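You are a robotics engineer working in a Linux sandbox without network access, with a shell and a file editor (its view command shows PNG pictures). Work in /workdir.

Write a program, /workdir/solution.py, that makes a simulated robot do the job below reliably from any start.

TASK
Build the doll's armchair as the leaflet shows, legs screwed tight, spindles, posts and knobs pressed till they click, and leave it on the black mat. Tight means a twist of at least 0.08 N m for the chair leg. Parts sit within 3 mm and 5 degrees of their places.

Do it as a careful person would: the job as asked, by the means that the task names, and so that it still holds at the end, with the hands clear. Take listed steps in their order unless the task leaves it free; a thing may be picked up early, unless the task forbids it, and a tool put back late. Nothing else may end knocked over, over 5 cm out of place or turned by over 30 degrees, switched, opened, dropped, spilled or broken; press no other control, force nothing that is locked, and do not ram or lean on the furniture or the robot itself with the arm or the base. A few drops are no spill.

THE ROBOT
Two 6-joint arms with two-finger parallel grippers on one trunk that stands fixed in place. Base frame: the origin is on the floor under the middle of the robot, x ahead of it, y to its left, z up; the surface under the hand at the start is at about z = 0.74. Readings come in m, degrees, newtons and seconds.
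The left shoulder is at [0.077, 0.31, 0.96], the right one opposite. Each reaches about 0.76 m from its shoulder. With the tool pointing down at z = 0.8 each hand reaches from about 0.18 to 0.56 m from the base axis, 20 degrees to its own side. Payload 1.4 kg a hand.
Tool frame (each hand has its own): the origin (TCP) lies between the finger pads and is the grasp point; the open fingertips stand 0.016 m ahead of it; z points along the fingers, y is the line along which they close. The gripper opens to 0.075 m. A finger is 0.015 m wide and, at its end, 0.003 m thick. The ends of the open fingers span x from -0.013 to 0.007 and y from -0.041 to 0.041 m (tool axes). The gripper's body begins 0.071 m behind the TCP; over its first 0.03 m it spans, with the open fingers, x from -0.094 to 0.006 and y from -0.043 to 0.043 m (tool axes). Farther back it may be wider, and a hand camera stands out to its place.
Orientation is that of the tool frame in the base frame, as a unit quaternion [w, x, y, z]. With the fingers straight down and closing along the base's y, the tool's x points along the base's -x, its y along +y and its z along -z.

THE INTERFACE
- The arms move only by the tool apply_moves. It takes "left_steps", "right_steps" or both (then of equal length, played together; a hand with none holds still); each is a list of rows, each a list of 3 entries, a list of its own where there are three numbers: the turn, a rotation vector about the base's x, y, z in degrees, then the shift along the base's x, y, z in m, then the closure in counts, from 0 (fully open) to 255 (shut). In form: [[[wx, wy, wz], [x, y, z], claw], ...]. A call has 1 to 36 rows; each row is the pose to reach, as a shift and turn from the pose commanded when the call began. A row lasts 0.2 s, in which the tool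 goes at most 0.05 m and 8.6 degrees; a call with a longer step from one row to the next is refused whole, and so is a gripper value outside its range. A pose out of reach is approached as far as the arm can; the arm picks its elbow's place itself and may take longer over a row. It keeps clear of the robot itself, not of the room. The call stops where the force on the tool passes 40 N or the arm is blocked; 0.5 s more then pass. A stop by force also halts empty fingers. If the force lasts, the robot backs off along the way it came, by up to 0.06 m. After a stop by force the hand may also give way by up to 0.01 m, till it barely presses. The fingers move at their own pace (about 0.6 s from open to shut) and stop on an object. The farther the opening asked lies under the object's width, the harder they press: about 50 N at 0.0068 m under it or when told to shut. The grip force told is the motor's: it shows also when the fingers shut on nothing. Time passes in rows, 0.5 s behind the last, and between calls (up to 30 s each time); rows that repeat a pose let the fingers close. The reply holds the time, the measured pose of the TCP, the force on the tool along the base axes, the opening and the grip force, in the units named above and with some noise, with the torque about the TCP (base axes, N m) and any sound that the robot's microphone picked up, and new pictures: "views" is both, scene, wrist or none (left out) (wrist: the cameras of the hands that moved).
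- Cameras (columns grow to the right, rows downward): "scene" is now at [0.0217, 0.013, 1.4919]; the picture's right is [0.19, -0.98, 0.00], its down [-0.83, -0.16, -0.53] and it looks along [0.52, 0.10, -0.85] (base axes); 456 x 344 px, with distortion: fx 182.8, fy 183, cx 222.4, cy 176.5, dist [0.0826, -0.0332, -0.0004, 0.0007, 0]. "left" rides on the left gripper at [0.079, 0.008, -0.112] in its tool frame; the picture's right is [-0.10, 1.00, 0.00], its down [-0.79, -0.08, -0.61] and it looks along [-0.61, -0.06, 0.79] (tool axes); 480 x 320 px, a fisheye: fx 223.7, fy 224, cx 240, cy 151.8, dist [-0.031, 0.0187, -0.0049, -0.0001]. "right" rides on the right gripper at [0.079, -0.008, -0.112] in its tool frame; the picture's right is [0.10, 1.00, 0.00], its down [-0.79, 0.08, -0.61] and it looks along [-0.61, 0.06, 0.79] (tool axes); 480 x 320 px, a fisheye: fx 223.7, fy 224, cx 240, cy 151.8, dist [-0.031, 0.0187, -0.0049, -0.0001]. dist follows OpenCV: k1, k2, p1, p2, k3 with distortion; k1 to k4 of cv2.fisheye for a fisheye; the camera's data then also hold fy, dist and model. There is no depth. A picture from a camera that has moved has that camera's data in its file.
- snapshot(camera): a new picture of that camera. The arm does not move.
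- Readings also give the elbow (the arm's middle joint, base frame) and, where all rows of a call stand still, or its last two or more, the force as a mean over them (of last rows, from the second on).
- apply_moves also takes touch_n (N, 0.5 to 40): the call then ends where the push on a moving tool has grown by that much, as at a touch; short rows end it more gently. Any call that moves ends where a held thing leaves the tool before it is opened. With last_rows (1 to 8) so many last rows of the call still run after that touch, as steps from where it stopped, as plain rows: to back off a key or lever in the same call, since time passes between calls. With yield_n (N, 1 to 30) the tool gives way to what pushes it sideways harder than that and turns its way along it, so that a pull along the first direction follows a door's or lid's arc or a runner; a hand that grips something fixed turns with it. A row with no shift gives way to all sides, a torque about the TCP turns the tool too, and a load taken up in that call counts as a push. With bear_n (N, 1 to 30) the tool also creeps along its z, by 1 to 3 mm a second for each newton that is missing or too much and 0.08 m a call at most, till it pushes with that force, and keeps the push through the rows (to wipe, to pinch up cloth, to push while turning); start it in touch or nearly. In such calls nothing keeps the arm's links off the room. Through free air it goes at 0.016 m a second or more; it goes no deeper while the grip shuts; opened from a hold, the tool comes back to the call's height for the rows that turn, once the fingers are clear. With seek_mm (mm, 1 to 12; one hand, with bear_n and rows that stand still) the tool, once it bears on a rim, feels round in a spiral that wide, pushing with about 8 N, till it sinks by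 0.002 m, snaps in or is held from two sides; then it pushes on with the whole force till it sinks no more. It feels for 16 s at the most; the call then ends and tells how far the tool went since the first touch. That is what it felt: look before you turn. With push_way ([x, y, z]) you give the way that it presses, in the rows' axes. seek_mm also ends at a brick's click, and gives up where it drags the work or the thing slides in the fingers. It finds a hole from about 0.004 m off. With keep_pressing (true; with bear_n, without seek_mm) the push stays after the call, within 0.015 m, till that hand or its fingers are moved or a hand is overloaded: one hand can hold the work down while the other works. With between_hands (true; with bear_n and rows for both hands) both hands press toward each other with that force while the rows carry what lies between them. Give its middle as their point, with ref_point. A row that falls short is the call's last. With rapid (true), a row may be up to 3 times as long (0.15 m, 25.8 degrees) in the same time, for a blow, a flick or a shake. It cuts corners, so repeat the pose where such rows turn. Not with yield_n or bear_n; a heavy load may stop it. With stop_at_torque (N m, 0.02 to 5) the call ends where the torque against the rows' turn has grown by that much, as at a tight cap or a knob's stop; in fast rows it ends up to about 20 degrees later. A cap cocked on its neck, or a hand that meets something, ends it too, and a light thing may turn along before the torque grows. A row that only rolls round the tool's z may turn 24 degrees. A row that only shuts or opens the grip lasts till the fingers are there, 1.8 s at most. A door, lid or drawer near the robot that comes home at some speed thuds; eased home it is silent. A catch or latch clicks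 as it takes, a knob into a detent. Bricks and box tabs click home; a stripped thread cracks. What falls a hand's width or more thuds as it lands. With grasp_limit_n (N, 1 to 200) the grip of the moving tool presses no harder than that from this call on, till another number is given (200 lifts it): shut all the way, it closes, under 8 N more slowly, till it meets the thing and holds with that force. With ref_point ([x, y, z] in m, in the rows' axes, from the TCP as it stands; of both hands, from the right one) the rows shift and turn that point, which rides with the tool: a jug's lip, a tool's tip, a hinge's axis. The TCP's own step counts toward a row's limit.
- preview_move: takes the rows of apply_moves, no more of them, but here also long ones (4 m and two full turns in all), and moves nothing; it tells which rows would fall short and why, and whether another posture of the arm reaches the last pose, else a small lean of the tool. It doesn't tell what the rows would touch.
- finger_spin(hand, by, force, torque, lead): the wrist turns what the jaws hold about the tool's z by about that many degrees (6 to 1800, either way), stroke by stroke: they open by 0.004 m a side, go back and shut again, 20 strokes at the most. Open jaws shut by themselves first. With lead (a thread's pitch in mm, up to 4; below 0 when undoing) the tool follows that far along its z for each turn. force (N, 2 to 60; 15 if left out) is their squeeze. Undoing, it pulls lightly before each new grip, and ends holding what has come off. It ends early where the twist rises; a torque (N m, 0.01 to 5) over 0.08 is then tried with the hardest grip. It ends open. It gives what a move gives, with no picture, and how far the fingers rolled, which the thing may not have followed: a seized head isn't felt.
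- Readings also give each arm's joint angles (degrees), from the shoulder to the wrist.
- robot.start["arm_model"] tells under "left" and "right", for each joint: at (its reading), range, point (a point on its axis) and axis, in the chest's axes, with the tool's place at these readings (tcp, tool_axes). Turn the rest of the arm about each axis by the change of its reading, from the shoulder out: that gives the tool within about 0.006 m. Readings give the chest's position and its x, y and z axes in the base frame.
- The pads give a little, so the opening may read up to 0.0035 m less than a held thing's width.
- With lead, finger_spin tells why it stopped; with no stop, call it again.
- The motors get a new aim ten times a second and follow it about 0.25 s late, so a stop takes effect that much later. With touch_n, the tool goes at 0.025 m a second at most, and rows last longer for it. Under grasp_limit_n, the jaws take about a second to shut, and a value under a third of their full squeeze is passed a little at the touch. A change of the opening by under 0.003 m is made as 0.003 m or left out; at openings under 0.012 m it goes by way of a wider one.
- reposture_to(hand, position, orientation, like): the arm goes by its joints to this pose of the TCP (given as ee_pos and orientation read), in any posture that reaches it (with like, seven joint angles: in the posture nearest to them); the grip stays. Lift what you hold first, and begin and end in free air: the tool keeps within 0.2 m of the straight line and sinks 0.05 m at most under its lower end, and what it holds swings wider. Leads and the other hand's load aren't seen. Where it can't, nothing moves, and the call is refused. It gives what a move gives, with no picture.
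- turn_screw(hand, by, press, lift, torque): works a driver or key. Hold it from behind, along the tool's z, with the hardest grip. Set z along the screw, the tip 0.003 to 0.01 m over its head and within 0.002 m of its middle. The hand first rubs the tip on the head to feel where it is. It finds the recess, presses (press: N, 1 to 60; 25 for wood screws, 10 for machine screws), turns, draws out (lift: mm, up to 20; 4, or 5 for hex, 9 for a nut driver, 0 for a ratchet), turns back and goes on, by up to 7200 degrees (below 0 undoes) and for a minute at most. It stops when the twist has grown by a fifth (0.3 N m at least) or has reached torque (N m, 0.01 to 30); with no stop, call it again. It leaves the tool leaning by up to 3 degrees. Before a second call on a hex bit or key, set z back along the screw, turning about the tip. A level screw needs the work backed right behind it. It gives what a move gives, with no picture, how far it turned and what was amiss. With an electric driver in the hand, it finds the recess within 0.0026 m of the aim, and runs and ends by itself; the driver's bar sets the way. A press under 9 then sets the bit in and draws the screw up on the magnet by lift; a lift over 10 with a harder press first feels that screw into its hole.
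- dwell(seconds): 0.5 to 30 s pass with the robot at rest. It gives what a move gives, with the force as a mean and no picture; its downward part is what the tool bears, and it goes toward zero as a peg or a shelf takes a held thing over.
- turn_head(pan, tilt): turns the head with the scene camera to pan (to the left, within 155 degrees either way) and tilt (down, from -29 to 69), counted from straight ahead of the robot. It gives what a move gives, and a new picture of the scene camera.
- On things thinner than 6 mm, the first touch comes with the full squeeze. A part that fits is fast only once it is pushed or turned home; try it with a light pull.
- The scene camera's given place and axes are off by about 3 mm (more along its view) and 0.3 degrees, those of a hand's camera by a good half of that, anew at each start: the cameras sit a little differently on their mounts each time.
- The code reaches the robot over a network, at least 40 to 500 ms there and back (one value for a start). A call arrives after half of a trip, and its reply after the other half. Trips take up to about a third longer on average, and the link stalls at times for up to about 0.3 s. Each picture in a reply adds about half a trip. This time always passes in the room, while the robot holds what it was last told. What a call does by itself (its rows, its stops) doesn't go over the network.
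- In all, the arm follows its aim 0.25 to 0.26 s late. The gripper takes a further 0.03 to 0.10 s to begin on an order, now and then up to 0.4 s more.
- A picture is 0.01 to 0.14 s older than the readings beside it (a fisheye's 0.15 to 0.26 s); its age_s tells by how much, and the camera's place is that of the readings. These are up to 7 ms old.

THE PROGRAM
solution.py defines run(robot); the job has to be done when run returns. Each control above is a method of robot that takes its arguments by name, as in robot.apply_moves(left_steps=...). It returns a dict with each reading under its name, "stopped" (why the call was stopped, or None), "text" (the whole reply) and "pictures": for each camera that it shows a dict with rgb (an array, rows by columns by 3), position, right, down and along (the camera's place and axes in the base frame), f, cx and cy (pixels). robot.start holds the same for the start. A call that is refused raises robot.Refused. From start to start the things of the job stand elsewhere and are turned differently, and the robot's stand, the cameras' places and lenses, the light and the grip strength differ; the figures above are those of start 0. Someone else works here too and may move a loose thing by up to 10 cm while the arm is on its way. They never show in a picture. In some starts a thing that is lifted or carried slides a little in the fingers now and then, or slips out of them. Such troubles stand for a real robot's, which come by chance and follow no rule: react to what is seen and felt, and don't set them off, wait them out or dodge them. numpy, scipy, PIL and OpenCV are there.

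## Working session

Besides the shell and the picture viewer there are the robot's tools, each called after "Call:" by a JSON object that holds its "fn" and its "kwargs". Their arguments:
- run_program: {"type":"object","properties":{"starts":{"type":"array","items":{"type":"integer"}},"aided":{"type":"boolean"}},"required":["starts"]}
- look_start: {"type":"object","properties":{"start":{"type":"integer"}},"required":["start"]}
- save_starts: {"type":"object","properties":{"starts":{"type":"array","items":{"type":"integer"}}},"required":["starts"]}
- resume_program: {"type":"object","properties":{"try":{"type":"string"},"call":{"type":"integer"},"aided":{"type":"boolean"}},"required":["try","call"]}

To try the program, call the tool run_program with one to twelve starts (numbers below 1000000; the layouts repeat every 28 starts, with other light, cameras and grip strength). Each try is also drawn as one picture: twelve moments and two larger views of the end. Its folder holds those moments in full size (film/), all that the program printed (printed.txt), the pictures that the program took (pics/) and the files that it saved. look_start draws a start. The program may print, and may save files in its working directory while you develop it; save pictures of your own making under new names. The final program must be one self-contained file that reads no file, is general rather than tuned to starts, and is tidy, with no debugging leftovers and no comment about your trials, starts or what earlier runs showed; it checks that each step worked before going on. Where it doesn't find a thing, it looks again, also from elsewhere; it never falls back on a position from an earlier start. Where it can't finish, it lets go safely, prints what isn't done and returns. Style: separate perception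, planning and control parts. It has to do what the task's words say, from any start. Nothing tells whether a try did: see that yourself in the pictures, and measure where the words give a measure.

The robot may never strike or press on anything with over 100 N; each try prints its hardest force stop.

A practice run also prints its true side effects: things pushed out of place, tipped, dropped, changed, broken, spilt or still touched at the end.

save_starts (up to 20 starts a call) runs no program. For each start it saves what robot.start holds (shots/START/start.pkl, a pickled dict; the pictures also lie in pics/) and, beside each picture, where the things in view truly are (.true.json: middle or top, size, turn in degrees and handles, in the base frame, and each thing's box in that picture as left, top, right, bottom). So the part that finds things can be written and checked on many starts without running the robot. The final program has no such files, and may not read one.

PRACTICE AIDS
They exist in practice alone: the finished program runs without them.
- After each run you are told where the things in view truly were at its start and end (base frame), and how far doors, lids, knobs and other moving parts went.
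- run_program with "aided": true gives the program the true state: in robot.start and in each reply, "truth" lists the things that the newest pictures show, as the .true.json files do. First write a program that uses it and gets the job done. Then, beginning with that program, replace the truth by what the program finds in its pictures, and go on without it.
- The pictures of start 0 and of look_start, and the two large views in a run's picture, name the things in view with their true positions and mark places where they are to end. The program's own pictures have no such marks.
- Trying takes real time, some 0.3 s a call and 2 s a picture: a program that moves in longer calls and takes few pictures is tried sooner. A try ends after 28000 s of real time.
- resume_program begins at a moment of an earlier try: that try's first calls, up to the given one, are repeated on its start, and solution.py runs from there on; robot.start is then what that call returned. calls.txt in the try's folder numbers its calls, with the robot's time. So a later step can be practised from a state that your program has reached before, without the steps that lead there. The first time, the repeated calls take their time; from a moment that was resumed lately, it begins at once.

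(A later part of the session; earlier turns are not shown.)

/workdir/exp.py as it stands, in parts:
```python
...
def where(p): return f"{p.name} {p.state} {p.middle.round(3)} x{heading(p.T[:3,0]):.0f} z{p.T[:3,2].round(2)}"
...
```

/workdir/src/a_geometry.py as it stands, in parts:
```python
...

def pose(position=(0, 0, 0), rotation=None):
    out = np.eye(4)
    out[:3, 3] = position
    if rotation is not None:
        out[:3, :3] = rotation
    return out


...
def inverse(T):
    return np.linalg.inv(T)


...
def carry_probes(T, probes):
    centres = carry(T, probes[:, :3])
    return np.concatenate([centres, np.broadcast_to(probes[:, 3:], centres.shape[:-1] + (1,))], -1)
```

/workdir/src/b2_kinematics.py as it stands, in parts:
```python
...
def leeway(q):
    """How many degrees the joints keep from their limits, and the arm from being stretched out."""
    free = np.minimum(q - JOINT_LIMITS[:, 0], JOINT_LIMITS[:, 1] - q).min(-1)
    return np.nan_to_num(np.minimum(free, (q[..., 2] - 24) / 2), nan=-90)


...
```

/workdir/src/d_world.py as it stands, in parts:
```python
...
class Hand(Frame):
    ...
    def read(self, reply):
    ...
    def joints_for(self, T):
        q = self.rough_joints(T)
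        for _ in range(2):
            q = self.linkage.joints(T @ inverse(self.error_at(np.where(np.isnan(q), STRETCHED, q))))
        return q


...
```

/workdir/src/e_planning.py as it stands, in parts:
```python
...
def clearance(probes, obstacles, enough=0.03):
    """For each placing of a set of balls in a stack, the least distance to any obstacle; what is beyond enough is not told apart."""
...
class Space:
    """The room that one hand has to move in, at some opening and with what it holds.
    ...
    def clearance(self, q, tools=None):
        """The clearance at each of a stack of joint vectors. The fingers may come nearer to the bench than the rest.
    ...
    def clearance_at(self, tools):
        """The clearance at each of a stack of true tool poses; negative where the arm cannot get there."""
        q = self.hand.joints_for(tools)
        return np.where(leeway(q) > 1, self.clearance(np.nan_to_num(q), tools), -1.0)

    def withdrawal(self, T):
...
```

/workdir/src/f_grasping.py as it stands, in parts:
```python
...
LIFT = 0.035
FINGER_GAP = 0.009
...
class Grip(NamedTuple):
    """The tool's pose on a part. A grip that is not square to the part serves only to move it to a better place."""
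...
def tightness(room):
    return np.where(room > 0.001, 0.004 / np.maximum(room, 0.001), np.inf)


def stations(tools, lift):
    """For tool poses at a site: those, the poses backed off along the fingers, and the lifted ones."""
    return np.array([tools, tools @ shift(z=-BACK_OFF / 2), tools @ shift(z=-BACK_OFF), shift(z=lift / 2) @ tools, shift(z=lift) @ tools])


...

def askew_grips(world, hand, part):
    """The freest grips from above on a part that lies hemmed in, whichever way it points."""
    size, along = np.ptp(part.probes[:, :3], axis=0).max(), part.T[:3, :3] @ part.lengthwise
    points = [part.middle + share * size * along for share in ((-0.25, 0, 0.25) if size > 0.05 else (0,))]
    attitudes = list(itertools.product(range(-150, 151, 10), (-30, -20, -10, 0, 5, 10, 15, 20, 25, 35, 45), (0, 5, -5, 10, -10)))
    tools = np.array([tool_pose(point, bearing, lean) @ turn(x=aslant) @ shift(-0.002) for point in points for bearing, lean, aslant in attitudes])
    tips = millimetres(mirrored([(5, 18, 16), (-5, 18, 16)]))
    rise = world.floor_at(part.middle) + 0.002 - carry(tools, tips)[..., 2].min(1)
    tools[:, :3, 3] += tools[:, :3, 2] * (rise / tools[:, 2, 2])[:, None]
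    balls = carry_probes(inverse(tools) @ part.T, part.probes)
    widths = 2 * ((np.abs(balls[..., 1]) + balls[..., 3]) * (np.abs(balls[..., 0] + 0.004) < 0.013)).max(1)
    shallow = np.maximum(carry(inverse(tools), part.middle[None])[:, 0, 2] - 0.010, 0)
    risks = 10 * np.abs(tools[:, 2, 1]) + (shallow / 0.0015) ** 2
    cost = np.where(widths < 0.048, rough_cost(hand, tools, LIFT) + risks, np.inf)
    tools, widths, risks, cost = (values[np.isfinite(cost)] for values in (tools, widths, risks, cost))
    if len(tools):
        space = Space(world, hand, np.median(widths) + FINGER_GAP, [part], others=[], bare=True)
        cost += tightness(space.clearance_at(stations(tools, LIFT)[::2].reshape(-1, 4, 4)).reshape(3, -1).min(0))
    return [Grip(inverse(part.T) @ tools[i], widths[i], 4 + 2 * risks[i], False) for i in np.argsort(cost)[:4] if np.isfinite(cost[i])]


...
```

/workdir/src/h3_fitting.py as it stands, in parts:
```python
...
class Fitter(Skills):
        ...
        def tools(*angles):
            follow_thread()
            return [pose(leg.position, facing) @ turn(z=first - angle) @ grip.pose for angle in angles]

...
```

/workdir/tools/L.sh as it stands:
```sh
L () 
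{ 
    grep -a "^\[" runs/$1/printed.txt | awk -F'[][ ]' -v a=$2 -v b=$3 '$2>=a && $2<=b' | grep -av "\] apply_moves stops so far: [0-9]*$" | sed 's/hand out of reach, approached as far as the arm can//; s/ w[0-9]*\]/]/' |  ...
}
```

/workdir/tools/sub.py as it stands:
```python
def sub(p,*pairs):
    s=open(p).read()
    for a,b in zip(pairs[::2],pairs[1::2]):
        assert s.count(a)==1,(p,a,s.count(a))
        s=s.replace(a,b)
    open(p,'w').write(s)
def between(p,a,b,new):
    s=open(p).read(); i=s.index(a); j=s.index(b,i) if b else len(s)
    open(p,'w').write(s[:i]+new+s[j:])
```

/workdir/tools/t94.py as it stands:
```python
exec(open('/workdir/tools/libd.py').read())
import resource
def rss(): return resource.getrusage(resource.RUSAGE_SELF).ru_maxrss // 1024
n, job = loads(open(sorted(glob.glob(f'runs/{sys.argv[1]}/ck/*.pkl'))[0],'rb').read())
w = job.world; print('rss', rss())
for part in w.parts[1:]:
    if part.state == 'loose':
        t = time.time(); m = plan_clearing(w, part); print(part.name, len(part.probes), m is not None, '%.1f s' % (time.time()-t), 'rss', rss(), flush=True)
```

```bash
cd /workdir; export OMP_NUM_THREADS=1; python3 tools/t94.py 021_start127 2>&1 | tail -16; cat > /tmp/e1.py <<'EOF'
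exec(open('/workdir/tools/sub.py').read())
sub('src/f_grasping.py',
'''    balls = carry_probes(inverse(tools) @ part.T, part.probes)
    widths = 2 * ((np.abs(balls[..., 1]) + balls[..., 3]) * (np.abs(balls[..., 0] + 0.004) < 0.013)).max(1)
    shallow''', '''    widths = in_batches(lambda some: pinched_widths(part, some), tools)
    shallow''',
'''    tools, widths, risks, cost = (values[np.isfinite(cost)] for values in (tools, widths, risks, cost))
    if len(tools):
        space = Space(world, hand, np.median(widths) + FINGER_GAP, [part], others=[], bare=True)
        cost += tightness(space.clearance_at(stations(tools, LIFT)[::2].reshape(-1, 4, 4)).reshape(3, -1).min(0))
    return [Grip(inverse(part.T) @ tools[i], widths[i], 4 + 2 * risks[i], False) for i in np.argsort(cost)[:4] if np.isfinite(cost[i])]
''', '''    order, total = np.argsort(cost)[:np.isfinite(cost).sum()], np.full(len(tools), np.inf)
    if not len(order):
        return []
    space = Space(world, hand, np.median(widths[order]) + FINGER_GAP, [part], others=[], bare=True)
    for some in batches(order):
        if cost[some[0]] + tightness(0.03) > np.sort(total)[3]:
            break
        total[some] = cost[some] + tightness(np.min([space.clearance_at(poses) for poses in stations(tools[some], LIFT)[::2]], axis=0))
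    return [Grip(inverse(part.T) @ tools[i], widths[i], 4 + 2 * risks[i], False) for i in np.argsort(total)[:4] if np.isfinite(total[i])]
''',
'''def askew_grips(world, hand, part):''', '''def pinched_widths(part, tools):
    """For each of some tool poses, how far the jaws must be open to take a part between their pads."""
    balls = carry_probes(inverse(tools) @ part.T, part.probes)
    return 2 * ((np.abs(balls[..., 1]) + balls[..., 3]) * (np.abs(balls[..., 0] + 0.004) < 0.013)).max(1)


def askew_grips(world, hand, part):''')
sub('src/e_planning.py',
'''        q = self.hand.joints_for(tools)
        return np.where(leeway(q) > 1, self.clearance(np.nan_to_num(q), tools), -1.0)
''', '''        def of_batch(some):
            q = self.hand.joints_for(some)
            return np.where(leeway(q) > 1, self.clearance(np.nan_to_num(q), some), -1.0)

        return in_batches(of_batch, tools)
''')
sub('src/a_geometry.py',
'''def pose(position=(0, 0, 0), rotation=None):''', '''def batches(stack, size=100):
    return np.array_split(stack, len(stack) // size + 1)


def in_batches(function, stack):
    """What a function gives for a stack, worked out in pieces to keep the memory small."""
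    return np.concatenate([function(some) for some in batches(stack)])


def pose(position=(0, 0, 0), rotation=None):''')
EOF
python3 /tmp/e1.py; bash tools/build.sh exp.py; python3 tools/t94.py 021_start127 2>&1 | tail -16
```

```text
rss 90
arm 78 False 4.9 s rss 590
arm 78 False 2.9 s rss 590
crest 110 False 1.1 s rss 590
knob 24 False 7.8 s rss 841
knob 24 False 3.3 s rss 841
built
rss 90
arm 78 False 2.1 s rss 114
arm 78 False 1.3 s rss 114
crest 110 False 1.1 s rss 114
knob 24 False 1.9 s rss 117
knob 24 False 1.1 s rss 119
```

```bash
cd /workdir; export OMP_NUM_THREADS=1; (/usr/bin/time -v python3 tools/mock.py 15 fast exp vision > /tmp/m1.txt 2>&1 &) ; (/usr/bin/time -v python3 tools/mock.py 13 fast > /tmp/m2.txt 2>&1 &); cat src/g_control.py src/h1_skills.py
```

```text
# ======================================================================================
# Control: driving soft joints with friction to true poses.
# ======================================================================================

STIFFNESS = np.radians(vec(80, 80, 80, 10, 10, 10))
FRICTION = vec(0.35, 0.55, 0.75, 0.65, 0.6, 0.55)
FULL_OPENING = 0.075
FULL_SQUEEZE = 200


def claw_for(width):
    return int(np.interp(width, (0, 0.019, 0.0461, FULL_OPENING), (255, 190, 100, 0)))


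def wind_up(linkage, q, force, point):
    """How many degrees the joints must be aimed past their place to exert a force at a point given in the tool's axes."""
    lever = linkage.tool(q)[:3, :3] @ point
    return linkage.jacobian(q).T @ np.r_[np.cross(lever, force), force] / STIFFNESS


class Servo:
    """Keeps track of what one arm was told, and aims its joints past their places by what friction takes."""

    def __init__(self, hand):
        self.hand, self.claw, self.trail = hand, 0, []
        self.squeeze, self.settings = FULL_SQUEEZE, {}
        self.bias, self.friction = np.zeros(6), FRICTION.copy()
        self.forget()

    def load(self, q):
        """The wind-up for the force that the hand is to exert."""
        return np.zeros(6) if self.push is None else wind_up(self.hand.linkage, q, *self.push)

    def aims(self, path):
        """Joint aims for a path of joint vectors."""
        q, lag, out = self.hand.q, self.aim - self.hand.q - self.load(self.hand.q), []
        for step in path:
            lag = np.clip(lag + 5 * (step - q), self.bias - self.friction, self.bias + self.friction)
            out.append(step + lag + self.load(step))
            q = step
        return out

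    def correction(self, goal, joints):
        """An aim that brings the chosen joints to the goal and leaves the others stuck."""
        q = self.hand.q
        way = np.sign(goal - q) * joints
        lag = self.aim - q - self.load(q) - self.bias
        lag = np.where(way == 0, lag, way * np.maximum(way * lag, 0.8 * self.friction))
        return q + (goal - q) * joints + lag + self.bias + self.load(q)

    def learn(self, way):
        """After a free move: how far the joints that moved this way stayed behind their aims."""
        lag = self.aim - self.hand.q - self.load(self.hand.q)
        miss = (lag - self.bias - way * self.friction) * np.abs(way)
        if not self.sure:
            self.aim = self.sent = self.aim - miss
            self.sure = bool(np.abs(way).sum() >= 4)
        elif np.abs(miss).max() < 2:
            self.bias += 0.15 * miss
            self.friction = np.clip(self.friction + 0.08 * miss * way, 0.5 * FRICTION, 2 * FRICTION)

    def forget(self, reached=None):
        """The robot changed the aim by itself: to where the arm is, or to the last of so many rows that were in reach."""
        self.aim = self.sent = self.hand.q + self.bias if reached is None or self.push is None else self.trail[reached]
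        self.queue, self.push, self.sure = [], None, False

    def enqueue(self, aims):
        self.queue += [(np.clip(aim, JOINT_LIMITS[:, 0] + 0.5, JOINT_LIMITS[:, 1] - 0.5), self.claw) for aim in aims]
        self.aim = self.queue[-1][0]

    def rows(self):
        """Rows for as much of the queue as one call takes."""
        base = last = self.hand.linkage.tool(self.sent)
        rows, self.trail = [], [self.sent]
        while self.queue and len(rows) < 36:
            aim, claw = self.queue[0]
            T = self.hand.linkage.tool(aim)
            rotvec = rotvec_of(T[:3, :3] @ base[:3, :3].T)
            if length(rotvec) > 150:
                break
            if gap(last, T)[0] > 0.048 or length(rotvec - (rows[-1][0] if rows else 0)) > 8.4:
                self.queue.insert(0, ((self.sent + aim) / 2, claw))
                continue
            rows.append([rotvec.tolist(), (origin(T) - origin(base)).tolist(), claw])
            self.sent, last = self.queue.pop(0)[0], T
            self.trail.append(self.sent)
        return rows


def paced(hand, corners, step):
    """Joint vectors along straight ways through the corners, about step metres or a row's turn apart, easing in and out."""
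    corners = np.vstack([hand.q, *corners])
    tools = hand.linkage.tool(corners)
    spans = np.maximum(np.linalg.norm(np.radians(np.diff(corners, axis=0)) * JOINT_LEVERS, axis=1) / step,
                       [gap(*pair)[1] / 7.3 + 1e-6 for pair in zip(tools, tools[1:])])
    marks = np.r_[0, np.cumsum(spans)]
    count = math.ceil(marks[-1]) + 2
    lengths = np.minimum(1, np.minimum(np.arange(count) + 1, count - np.arange(count)) / 3)
    along = np.cumsum(lengths) / lengths.sum() * marks[-1]
    return list(np.stack([np.interp(along, marks, column) for column in corners.T], 1))


class Rig:
    """The robot's controls, in terms of true poses."""

    def __init__(self, robot, world):
        self.robot, self.world = robot, world
        self.servos = {hand: Servo(hand) for hand in world.hands}
        self.clicked = False

    def call(self, control, **arguments):
        try:
            reply = getattr(self.robot, control)(**arguments)
        except self.robot.Refused as refusal:
            for servo in self.servos.values():
                servo.forget()
            raise Stuck(f"{control} was refused: {refusal}") from refusal
        if "left_ee_pos" in reply:
            for hand in self.world.hands:
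                hand.read(reply)
        self.clicked |= "click" in reply["text"] or "snap" in reply["text"].replace("snapshot", "")
        return reply

    def play(self, hand, aims, later=False):
        """Send joint aims, now or along with the next ones. Tells why the robot stopped, if it did."""
        servo = self.servos[hand]
        servo.enqueue(aims)
        while servo.queue and not later:
            reply = self.call("apply_moves", **{hand.side + "_steps": servo.rows()}, **servo.settings)
            servo.settings = {}
            if reply["stopped"]:
                servo.forget()
                return reply["stopped"]
            if short := re.search(r"out of reach.*?row (\d+).*", reply["text"]):
                servo.forget(int(short[1]) - 1)
                hand.wariness += 0.005 * ("robot's body" in short[0])
                return short[0]
        return None

    def sweep(self, hand, corners, step, free=True):
        path, servo = paced(hand, corners, step), self.servos[hand]
        stopped = self.play(hand, servo.aims(path))
        if free and not stopped:
            last = path[-1] - path[max(len(path) - 4, 0)]
            servo.learn(np.sign(last) * (np.abs(last) > 0.5))
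        return stopped

    def glide(self, hand, *poses, step=0.012, free=True):
        """Move the tool on straight lines through these poses."""
        corners, last = [], hand.T
        for T in poses:
            distance, angle = gap(last, T)
            count = int(max(distance / 0.015, angle / 5)) + 1
            corners += [blend(last, T, (i + 1) / count) for i in range(count)]
            last = T
        corners = hand.joints_for(np.array(corners))
        free_play = leeway(corners)
        if free_play[-1] < -3 or (free_play < -3).sum() > 2:
            raise Stuck(f"a straight move is out of the {hand.side} hand's reach")
        return self.sweep(hand, np.clip(corners[free_play >= -3], *JOINT_LIMITS.T), step, free)

    def travel(self, hand, T, step=0.04):
        """Take the tool to a pose by a free way."""
        goal = hand.joints_for(T)
        if leeway(goal) < 0:
            raise Stuck(f"a pose is out of the {hand.side} hand's reach")
        stopped = self.sweep(hand, Space(self.world, hand).route(goal), step)
        miss = length(np.radians(goal - hand.q) * JOINT_LEVERS)
        if stopped or miss < 0.012:
            return stopped
        if miss > 0.025:
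            self.servos[hand].forget()
        return self.sweep(hand, [goal], step)

    def settle(self, hand, T, points=((0, 0, 0.01),), within=0.0006, slack=0.002, tries=5):
        """Nudge the joints until points of the tool are level with where this pose has them, and about as high."""
        servo = self.servos[hand]
        for _ in range(tries):
            miss = carry(T, points) - carry(hand.T, points)
            if np.abs(miss[:, :2]).max() < within and np.abs(miss[:, 2]).max() < slack and gap(T, hand.T)[1] < 1.0:
                return True
            goal = hand.joints_for(T)
            if leeway(goal) < 0:
                return False
            joints = np.abs(np.radians(goal - hand.q)) * JOINT_LEVERS > within / 3
            if self.play(hand, [servo.correction(goal, joints)] * 2):
                return False
        return False

    def exert(self, hand, force=None, point=None, rows=2, later=False):
        """Wind the joints up so that the hand exerts a force at a point that rides with it; with no force, relax."""
        servo = self.servos[hand]
        relaxed = servo.aim - servo.load(hand.q)
        if force is None:
            relaxed = np.clip(relaxed, hand.q + servo.bias - servo.friction, hand.q + servo.bias + servo.friction)
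        servo.push = None if force is None else (vec(force), carry(inverse(hand.T), point))
        return self.play(hand, list(np.linspace(servo.aim, relaxed + servo.load(hand.q), rows + 1)[1:]), later)

    def push(self, hand, force, point):
        """Build up a force and take it off again within one call, since a call must not end with the arm far behind its aim."""
        servo, relaxed = self.servos[hand], self.servos[hand].aim
        self.exert(hand, force, point, rows=20, later=True)
        stopped = self.play(hand, [servo.aim] * 3 + list(np.linspace(servo.aim, relaxed, 11)[1:]))
        servo.push = None
        return stopped

    @staticmethod
    def aim_for(hand, force, point):
        """The pose at which a hand is aimed while it exerts a force at a point."""
        return hand.linkage.tool(hand.q + wind_up(hand.linkage, hand.q, force, carry(inverse(hand.T), point))) @ hand.error_at(hand.q)

    def set_opening(self, hand, width, later=False):
        servo = self.servos[hand]
        servo.claw = claw_for(width)
        return self.play(hand, [servo.aim] * 2, later)

    def shut(self, hand, squeeze=FULL_SQUEEZE, later=False):
        servo = self.servos[hand]
        if squeeze != servo.squeeze:
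            servo.squeeze, servo.settings = squeeze, {"grasp_limit_n": squeeze}
        return self.set_opening(hand, 0.0, later)

    def pictures(self, *cameras):
        return {name: self.call("snapshot", camera=name)["pictures"][name] for name in cameras}


# ======================================================================================
# Control: looking, travelling, taking hold and setting down.
# ======================================================================================

EMPTY_WIDTH = 0.003
LIGHT_SQUEEZE = 9
SURE = 0.5
HELD_UP = 0.018


class Lost(Stuck):
    """A part is not where it should be."""

    def __init__(self, part):
        super().__init__(f"the {part.name} is not where it should be", part)


def parking(hand):
    return tool_pose((0.22, 0.47 * hand.linkage.sign, 1.03), 30 * hand.linkage.sign, 30)


class Skills:
    def __init__(self, rig):
        self.rig, self.world, self.chair = rig, rig.world, rig.world.chair

    def look(self, cameras, *parts, least=FOUND):
        for part in self.world.track(self.rig.pictures(*cameras), parts, least):
            raise Lost(part)

    def eyes(self, hand, point):
        """A hand's camera, and the other's if that sees the point."""
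        return [eye.side for eye in self.world.hands if eye is hand or eye.sees(point)]

    @staticmethod
    def check(hand, stopped, goal=None):
        """After a move: make sure that the load is still there, that nothing stopped the hand, and that it got to its goal."""
        if hand.held and hand.width < EMPTY_WIDTH:
            raise Lost(hand.held)
        if stopped:
            raise (NoWay if "other arm" in stopped else Stuck)(f"the {hand.side} hand was stopped: {stopped}")
        if goal is not None and gap(hand.T, goal)[0] > HELD_UP:
            raise Stuck(f"the {hand.side} hand is held up")

    def glide(self, hand, *poses, step=0.008, free=True):
        self.check(hand, self.rig.glide(hand, *poses, step=step, free=free), poses[-1] if free else None)

    def travel(self, hand, T):
        """Take a hand to a pose by a free way. If there is none, the other hand is parked first."""
        other = self.world.other(hand)
        try:
            self.check(hand, self.rig.travel(hand, T), T)
        except NoWay:
            if other.held:
                raise
            self.check(other, self.rig.travel(other, parking(other)))
            self.check(hand, self.rig.travel(hand, T), T)

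    def park(self, hand):
        if gap(hand.T, parking(hand))[0] > 0.03:
            self.travel(hand, parking(hand))

    def make_way(self, hand, tools):
        """Park the other hand if it is near where this one is to go."""
        other = self.world.other(hand)
        space = Space(self.world, other)
        space.obstacles, space.floor = [thing for T in tools for thing in hand.body_at(T, FULL_OPENING)], []
        if space.clearance(other.q[None])[0] < 0.02:
            self.park(other)

    def post_watcher(self, hand, point, tools):
        """Bring the other hand's camera to where it sees a point from across this hand's line of sight, if there is such a place."""
        other = self.world.other(hand)
        bodies = [thing for T in tools for thing in hand.body_at(T, hand.width + 2 * RELEASE_GAP)]
        T = viewpoint(self.world, other, point, bodies + hand.things, across=point - hand.camera.position, part=hand.held)
        if T is not None:
            with contextlib.suppress(NoWay):
                self.travel(other, T)

    def take(self, hand, grip, part, gap=FINGER_GAP):
        """Bring the open fingers round a part, correcting the way by what the hand's camera sees, and shut them."""
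        def tool(distance):
            return part.T @ grip.pose @ shift(z=-distance)

        self.make_way(hand, stations(tool(0), LIFT))
        if hand.width > grip.width + 2 * gap + 0.004:
            self.rig.set_opening(hand, grip.width + 2 * gap)
        self.travel(hand, tool(BACK_OFF))
        self.rig.set_opening(hand, grip.width + 2 * gap)
        self.look([hand.side], part)
        self.glide(hand, tool(0.6 * BACK_OFF))
        self.look([hand.side], part, least=SURE if part.state == "loose" else FOUND)
        if gap < FINGER_GAP:
            self.rig.settle(hand, tool(0.6 * BACK_OFF), within=0.001, tries=3)
        self.glide(hand, tool(0.6 * BACK_OFF), tool(0))
        self.rig.settle(hand, tool(0), within=0.0015, slack=0.0015, tries=3)
        self.rig.shut(hand, FULL_SQUEEZE if grip.square else LIGHT_SQUEEZE)
        self.check_grip(hand, grip, part)
        part.taken_from, part.grip = part.T, grip
        part.attach(hand)
        part.local = shift(y=-carry(part.local, origin(grip.pose))[1]) @ part.local
        part.state, hand.held = "held", part
        part.doubt = 2 * part.drift() if grip.square else part.doubt_on_bench(tilt=3, yaw=15, xy=0.004, z=0.001)

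    @staticmethod
    def check_grip(hand, grip, part):
        if not (-0.005 if grip.square else -0.55 * grip.width) < hand.width - grip.width < 0.003 + 0.003 * (not grip.square):
            raise Lost(part)

    def take_as_planned(self, part, move):
        part.local = part.local @ inverse(part.T) @ move.source.pose
        self.take(move.hand, move.grip, part, move.source.gap)

    def pick_up(self, part, move):
        self.take_as_planned(part, move)
        self.glide(move.hand, shift(z=LIFT) @ move.hand.T, free=False)

    def release(self, part, gap, parent=None):
        """Open the fingers. The part stays where it is: on the bench, or on the chair."""
        hand = part.parent
        part.attach(parent)
        part.state, hand.held = "mounted" if parent else "loose", None
        part.doubt = 2 * part.drift()
        self.rig.set_opening(hand, hand.width + 2 * gap + 0.002)

    def withdraw(self, hand):
        T = Space(self.world, hand).withdrawal(hand.T)
        if T is not None:
            self.glide(hand, T, free=False)

    def leave(self, part, place, gap=FINGER_GAP):
        """Let go of a part that has landed, and take it to lie as it does at a place close by."""
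        self.release(part, gap)
        part.local = shift(*(part.middle - carry(place, part.shapes[0].centre))[:2]) @ place

    def put_down(self, part, place):
        hand = part.parent
        self.make_way(hand, stations(place @ inverse(part.local), LIFT))
        self.travel(hand, shift(z=LIFT) @ place @ inverse(part.local))
        self.world.track(self.rig.pictures(hand.side), [part] * part.grip.square)
        self.rig.settle(hand, shift(z=LIFT) @ place @ inverse(part.local), within=0.002, tries=3)
        self.glide(hand, shift(z=0.005) @ place @ inverse(part.local))
        self.glide(hand, shift(z=-0.001) @ place @ inverse(part.local), step=0.004, free=False)
        self.rig.exert(hand, later=True)
        self.leave(part, place)
        self.withdraw(hand)
```

```bash
cd /workdir; cat src/i_job.py; . tools/L.sh; L 021_start128 395 440 200
```

```text
# ======================================================================================
# The job.
# ======================================================================================

ATTEMPTS = 6


class Job:
    def __init__(self, rig):
        self.rig, self.world, self.chair = rig, rig.world, rig.world.chair
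        self.finder, self.fitter = Finder(rig), Fitter(rig)

    def persist(self, step, *arguments):
        """Do a step. After any trouble, sort things out and go on with it."""
        trouble = None
        for hand in self.world.hands:
            hand.shunned, hand.wariness = [], 0.0
        for part in self.world.parts:
            part.elusive = False
        for _ in range(ATTEMPTS):
            try:
                if trouble:
                    self.recover(trouble)
                return step(*arguments)
            except (Stuck, ValueError) as error:
                print("Trouble:", error)
                trouble = error
        raise Stuck(str(trouble))

    def recover(self, trouble):
        """Get the empty hands clear, and find again what has gone astray."""
        lost = [trouble.part] if getattr(trouble, "part", None) else []
        for hand in self.world.hands:
            hand.shunned.append(hand.q)
            self.rig.exert(hand)
            if hand.held is self.chair or hand.held and hand.width < EMPTY_WIDTH:
                lost.append(hand.held)
                self.let_go(hand)
            elif not hand.held and self.rig.servos[hand].claw == claw_for(0):
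                self.rig.set_opening(hand, max(hand.width + 2 * FINGER_GAP, 0.03))
        places = {part: part.middle for part in lost}
        if self.chair in lost:
            self.finder.spot_chair()
        for hand in self.world.hands:
            if not hand.held and Space(self.world, hand).clearance(hand.q[None])[0] < ROUTE_MARGIN:
                self.fitter.withdraw(hand)
        for part, place in places.items():
            self.finder.find_again(part)
            part.elusive = length(part.middle - place) < 0.004

    def let_go(self, hand):
        """Open a hand where what it holds cannot fall: on the chair, on the mat, or where it was taken from."""
        part = hand.held
        if any(part is self.world.occupant(seating) for seating in LEG_SEATINGS + sum(UPPER_SEATINGS, [])):
            self.fitter.release(part, RELEASE_GAP, self.chair)
        elif hand.width < EMPTY_WIDTH:
            self.fitter.release(part, 2 * FINGER_GAP)
        elif part is self.chair:
            landed = hovering(self.world, pose(rotation=part.T[:3, :3]), carry(part.T, CHAIR_MIDDLE))
            with contextlib.suppress(Stuck):
                self.fitter.glide(hand, landed @ inverse(part.local), step=0.004, free=False)
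            self.fitter.release(part, 2 * FINGER_GAP)
        else:
            self.fitter.put_down(part, part.taken_from)

    def site(self, seating):
        return Site(self.chair.T @ seating.pose, seating.mouths[0] + 0.02, RELEASE_GAP)

    def choose(self, name):
        """The part of a kind to take next."""
        spares = [part for part in self.world.parts if part.name == name and part.state != "mounted"]
        return min(spares, key=lambda part: (("held", "loose", "racked", "unseen").index(part.state),
                                             abs(part.position[1] - self.chair.position[1])))

    def set_down(self, part, place):
        self.fitter.put_down(part, place)
        self.finder.find_again(part)

    def bring(self, part, seating):
        """Get a part into a hand that can fit it, by way of the bench if that needs a new grip."""
        if part.state == "unseen":
            self.finder.find(part)
        for _ in range(8):
            move = plan_carry(self.world, part, self.site(seating))
            if part.state != "held":
                self.fitter.pick_up(part, move)
            elif move.last:
                return move
            else:
                self.set_down(part, move.target.pose)
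        raise Stuck(f"no good grip on the {part.name}")

    def mount(self, seating):
        """Fit a part to a place on the chair. If one is on its way there already, go on with that."""
        part = self.world.occupant(seating)
        if part is None:
            part = self.choose(seating.name)
            self.fitter.present(part, self.bring(part, seating), seating)
        elif part.state == "mounted" and part.name != "leg" and not part.done:
            self.fitter.take_as_planned(part, plan_carry(self.world, part, self.site(seating)))
        if part.state == "held":
            self.fitter.insert(part, seating)
        if part.name == "leg" and not part.done:
            self.fitter.screw(part, seating)

    def open_places(self, seatings):
        return [seating for seating in seatings if not getattr(self.world.occupant(seating), "done", False)]

    def mount_all(self, seatings):
        """Fill some places of one kind, working towards the side that the parts come from."""
        while places := self.open_places(seatings):
            foot = self.world.hand_for(places[0].name).linkage.foot
            self.persist(self.mount, max(places, key=lambda seating: length(origin(self.chair.T @ seating.pose) - foot)))

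    def clear_ground(self):
        """Move the loose parts that the chair would hem in."""
        for part in sorted(self.world.parts[1:], key=lambda part: part.state != "held"):
            if part.state == "loose" and (move := plan_clearing(self.world, part)):
                self.fitter.pick_up(part, move)
            if part.state == "held":
                move = plan_clearing(self.world, part)
                self.set_down(part, move.target.pose if move else part.taken_from)

    def stand_chair(self, is_done):
        for _ in range(5):
            if is_done():
                return
            turnover = plan_turnover(self.world)
            if turnover.tipped:
                self.fitter.stand_up(turnover)
            else:
                self.fitter.carry_by_leg(turnover)
        raise Stuck("the chair cannot be stood on the mat")

    def get_ready(self):
        self.finder.survey()
        self.persist(self.finder.find_chair)
        self.try_to(self.finder.find_loose_parts)

    def try_to(self, step, *arguments):
        """Do a step that only makes the later ones easier."""
        try:
            self.persist(step, *arguments)
        except Stuck:
            self.clear_away()

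    def assemble(self):
        self.try_to(self.clear_ground)
        self.mount_all(LEG_SEATINGS)
        self.try_to(self.finder.find_loose_parts, True)
        self.try_to(self.clear_ground)
        self.persist(self.stand_chair, lambda: self.chair.T[2, 2] > 0.9)
        self.try_to(self.stand_chair, self.world.stands_on_mat)
        for seatings in UPPER_SEATINGS:
            self.mount_all(seatings)
        self.clear_away()
        self.persist(self.fitter.look, ["scene"], self.chair)

    def clear_away(self):
        """Let go of everything and park the hands."""
        for hand in self.world.hands:
            with contextlib.suppress(Stuck):
                self.rig.exert(hand)
                if hand.held:
                    self.let_go(hand)
            with contextlib.suppress(Stuck):
                if self.rig.servos[hand].claw == claw_for(0) and not hand.held:
                    self.rig.set_opening(hand, hand.width + 2 * FINGER_GAP)
                if Space(self.world, hand).clearance(hand.q[None])[0] < ROUTE_MARGIN:
                    self.fitter.withdraw(hand)
                self.fitter.park(hand)

    def left_undone(self):
        undone = [f"{len(places)} x {places[0].name}" for seatings in [LEG_SEATINGS] + UPPER_SEATINGS
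                  if (places := self.open_places(seatings))]
        return undone + ["standing the chair on the mat"] * (not self.world.stands_on_mat())


def run(robot):
    job = Job(Rig(robot, World(robot.start)))
    try:
        job.get_ready()
        job.assemble()
    except Stuck as trouble:
        print("Giving up:", trouble)
    finally:
        job.clear_away()
    undone = job.left_undone()
    print("Not done: " + ", ".join(undone) if undone else "The chair is built and stands on the mat.")
[395 911s] look 0.79/705 0.85/561 | l  r[ 0.04  0.26 -0.06] t[ 2.1 -0.6  0.7] | seat 0.76 r[-0.05  0.34  0.05] t[ 0.6  0.3 -0.2]
[396 916s] left [ 0.4902 -0.0012  0.8904] q [-41.  32.  90.  17.   6.  32.] lag [-0.5 -0.2 -2.   1.6  0.4  0.6] F [-1.1  1.6 -5.6] M [-0.09 -0.28  0.  ] w 21.4 miss [-0.6 -1.6 -1.7] [-0.4 -0.2 -0.1]
[398 916s] look 0.85/656 0.86/530 | l  r[ 0.26 -0.06  0.22] t[ 0.2 -1.4  0.2] | seat 0.84 r[-0.25  1.1  -0.3 ] t[1.8 0.7 0.7]
[399 922s] left [ 0.4619 -0.0378  0.9256] q [-57.  42.  75.  31.  45.  40.] lag [-0.3  2.3 -2.2  1.3  1.3  0.1] F [-4.1  7.2 -2.6] M [-0.23  0.22  0.03] w 21.4 miss [-3.3 -3.4  2.6] [-0.8  0.3 -1. ]
[401 922s] look 0.74/594 0.88/355 | l  r[-0.03 -0.13  0.08] t[-0.7 -1.4 -0.3] | seat 0.71 r[-6.7   8.57 -4.71] t[17.6 12.9 -0.5]
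[401 922s] ## TROUBLE a straight move is out of the left hand's reach glide < glide < bear < tumble < carry_by_leg < stand_chair < persist
[403 924s] left [ 0.4612 -0.0391  0.9244] q [-57.  42.  75.  31.  45.  40.] lag [-0.2  1.3 -1.   0.4  0.3  0. ] F [ 0.1 -0.5  1.3] M [0.02 0.2  0.04] w 21.4 miss [-0.  -0.   0.3] [-0.  0. -0.]
[404 926s] apply_moves heard: thud
[407 927s] look 0.88/307 0.80/167 | l  r[-0.03 -0.03  0.04] t[-0.  -0.3  0.1]
[409 927s] look 0.88/307 0.84/214 | l  r[-0.    0.02  0.02] t[ 0.1 -0.2 -0. ]
[412 939s] look 0.89/401 0.88/760 | l  r[0.04 0.25 0.07] t[ 0.8 -0.7 -0.3]
[412 939s] ## carry_by_leg left tipped 0.0 to r[-79.25  32.74 -36.22] t[482.3   2.1 827.3]
[416 967s] look 0.80/807 | l  r[ 0.1   0.08 -0.11] t[-0.9 -0.5  0.5] | seat 0.76 r[-0.1   0.07 -0.03] t[ 0.6 -0.8 -0.2]
[417 969s] left [0.5604 0.0745 0.8367] q [-18.  48.  76.  25. -37.  47.] lag [-0.7  1.4 -1.5 -0.3  0.8 -0.3] F [-5.5  2.2  0.3] M [-0.01  0.01 -0.01] w 40.3 miss [-0.7 -0.2  0.3] [-0.4  0.3 -0.1]
[418 969s] look 0.84/772 | l  r[-0.14 -0.01 -0.03] t[ 0.2  1.1 -0.2] | seat 0.81 r[-0.09  0.02  0.1 ] t[0.2 0.2 0.2]
[419 972s] left [0.5642 0.0539 0.8152] q [-20.  52.  74.  22. -36.  44.] lag [-0.5  1.7 -2.3  0.3  0.6 -0.1] F [-5.5  2.2  1.9] M [ 0.01  0.07 -0.09] w 40.3 miss [-2.2 -0.9 -0.5] [-0.3  0.2 -0.1]
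[422 975s]   settle False [-2.9  0.8 -2.4]
[423 976s] ##  took left  seat held [0.479 0.046 0.751] x-45 z[-0. -0. -1.] lean 45 w 21.8
[424 978s] left [0.5665 0.0557 0.8248] q [-20.  51.  73.  24. -36.  45.] lag [ 0.1 -0.8 -1.8  1.8 -0.4  0.5] F [ 1.8 -1.5 -5.9] M [ 0.04 -0.42  0.08] w 21.8 miss [ 2.1  0.2 -4.1] [-0.1 -0.3  0.1]
[426 978s] look 0.81/756 0.84/569 | l  r[0.26 0.18 0.05] t[ 1.1 -1.   0.8] | seat 0.74 r[0.01 0.1  0.09] t[-0.1 -0.2 -0.3]
[427 984s] left [0.538  0.0141 0.8889] q [-34.  37.  81.  21.  -5.  48.] lag [-0.6 -0.5 -0.5  0.1  0.6  0.4] F [ 7.8 -4.  -3.7] M [-0.09 -0.14  0.02] w 21.8 miss [-0.5 -0.6 -2.9] [-0.   0.3 -0.3]
[429 984s] look 0.84/680 0.87/536 | l  r[0.13 0.07 0.21] t[-0.4 -0.5  0.9] | seat 0.84 r[-2.39  5.18 -1.72] t[8.5 4.7 2.1]
[430 990s] left [ 0.4906 -0.054   0.9286] q [-55.  44.  72.  26.  41.  54.] lag [-0.   2.2 -1.5 -0.6  1.2  0.4] F [-0.7  1.3 -2.5] M [-0.12  0.08 -0.08] w 21.4 miss [-4.3 -5.8  5.1] [-0.6  0.4 -1.2]
[432 990s] look 0.41/619 0.82/398 | l  r[ 0.2  -0.08  0.29] t[-0.3 -1.  -0.8] | seat 0.32 r[-3.84  2.63 -6.03] t[11.3 11.  -2.3]
[432 990s] look 0.85/613 0.87/397 | l  r[ 0.22 -0.04  0.33] t[-0.2 -0.5 -1. ] | seat 0.82 r[-8.64  9.13 -6.95] t[20.  16.5 -2.8]
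[432 990s] ## TROUBLE a straight move is out of the left hand's reach glide < glide < bear < tumble < carry_by_leg < stand_chair < persist
[434 993s] left [ 0.4902 -0.055   0.9281] q [-55.  44.  72.  25.  41.  54.] lag [-0.   1.5 -0.9 -0.2  0.3 -0. ] F [0.9 1.2 0.8] M [0.08 0.23 0.01] w 21.4 miss [ 0.1 -0.1  0.8] [ 0.  0. -0.]
[435 994s] apply_moves heard: thud
[438 995s] look 0.88/346 0.84/162 | l  r[-0.29  0.02 -0.19] t[-0.3  0.2  0.6]
[440 995s] look 0.87/346 0.81/201 | l  r[-0.04  0.02 -0.02] t[ 0.  -0.3  0. ]
```

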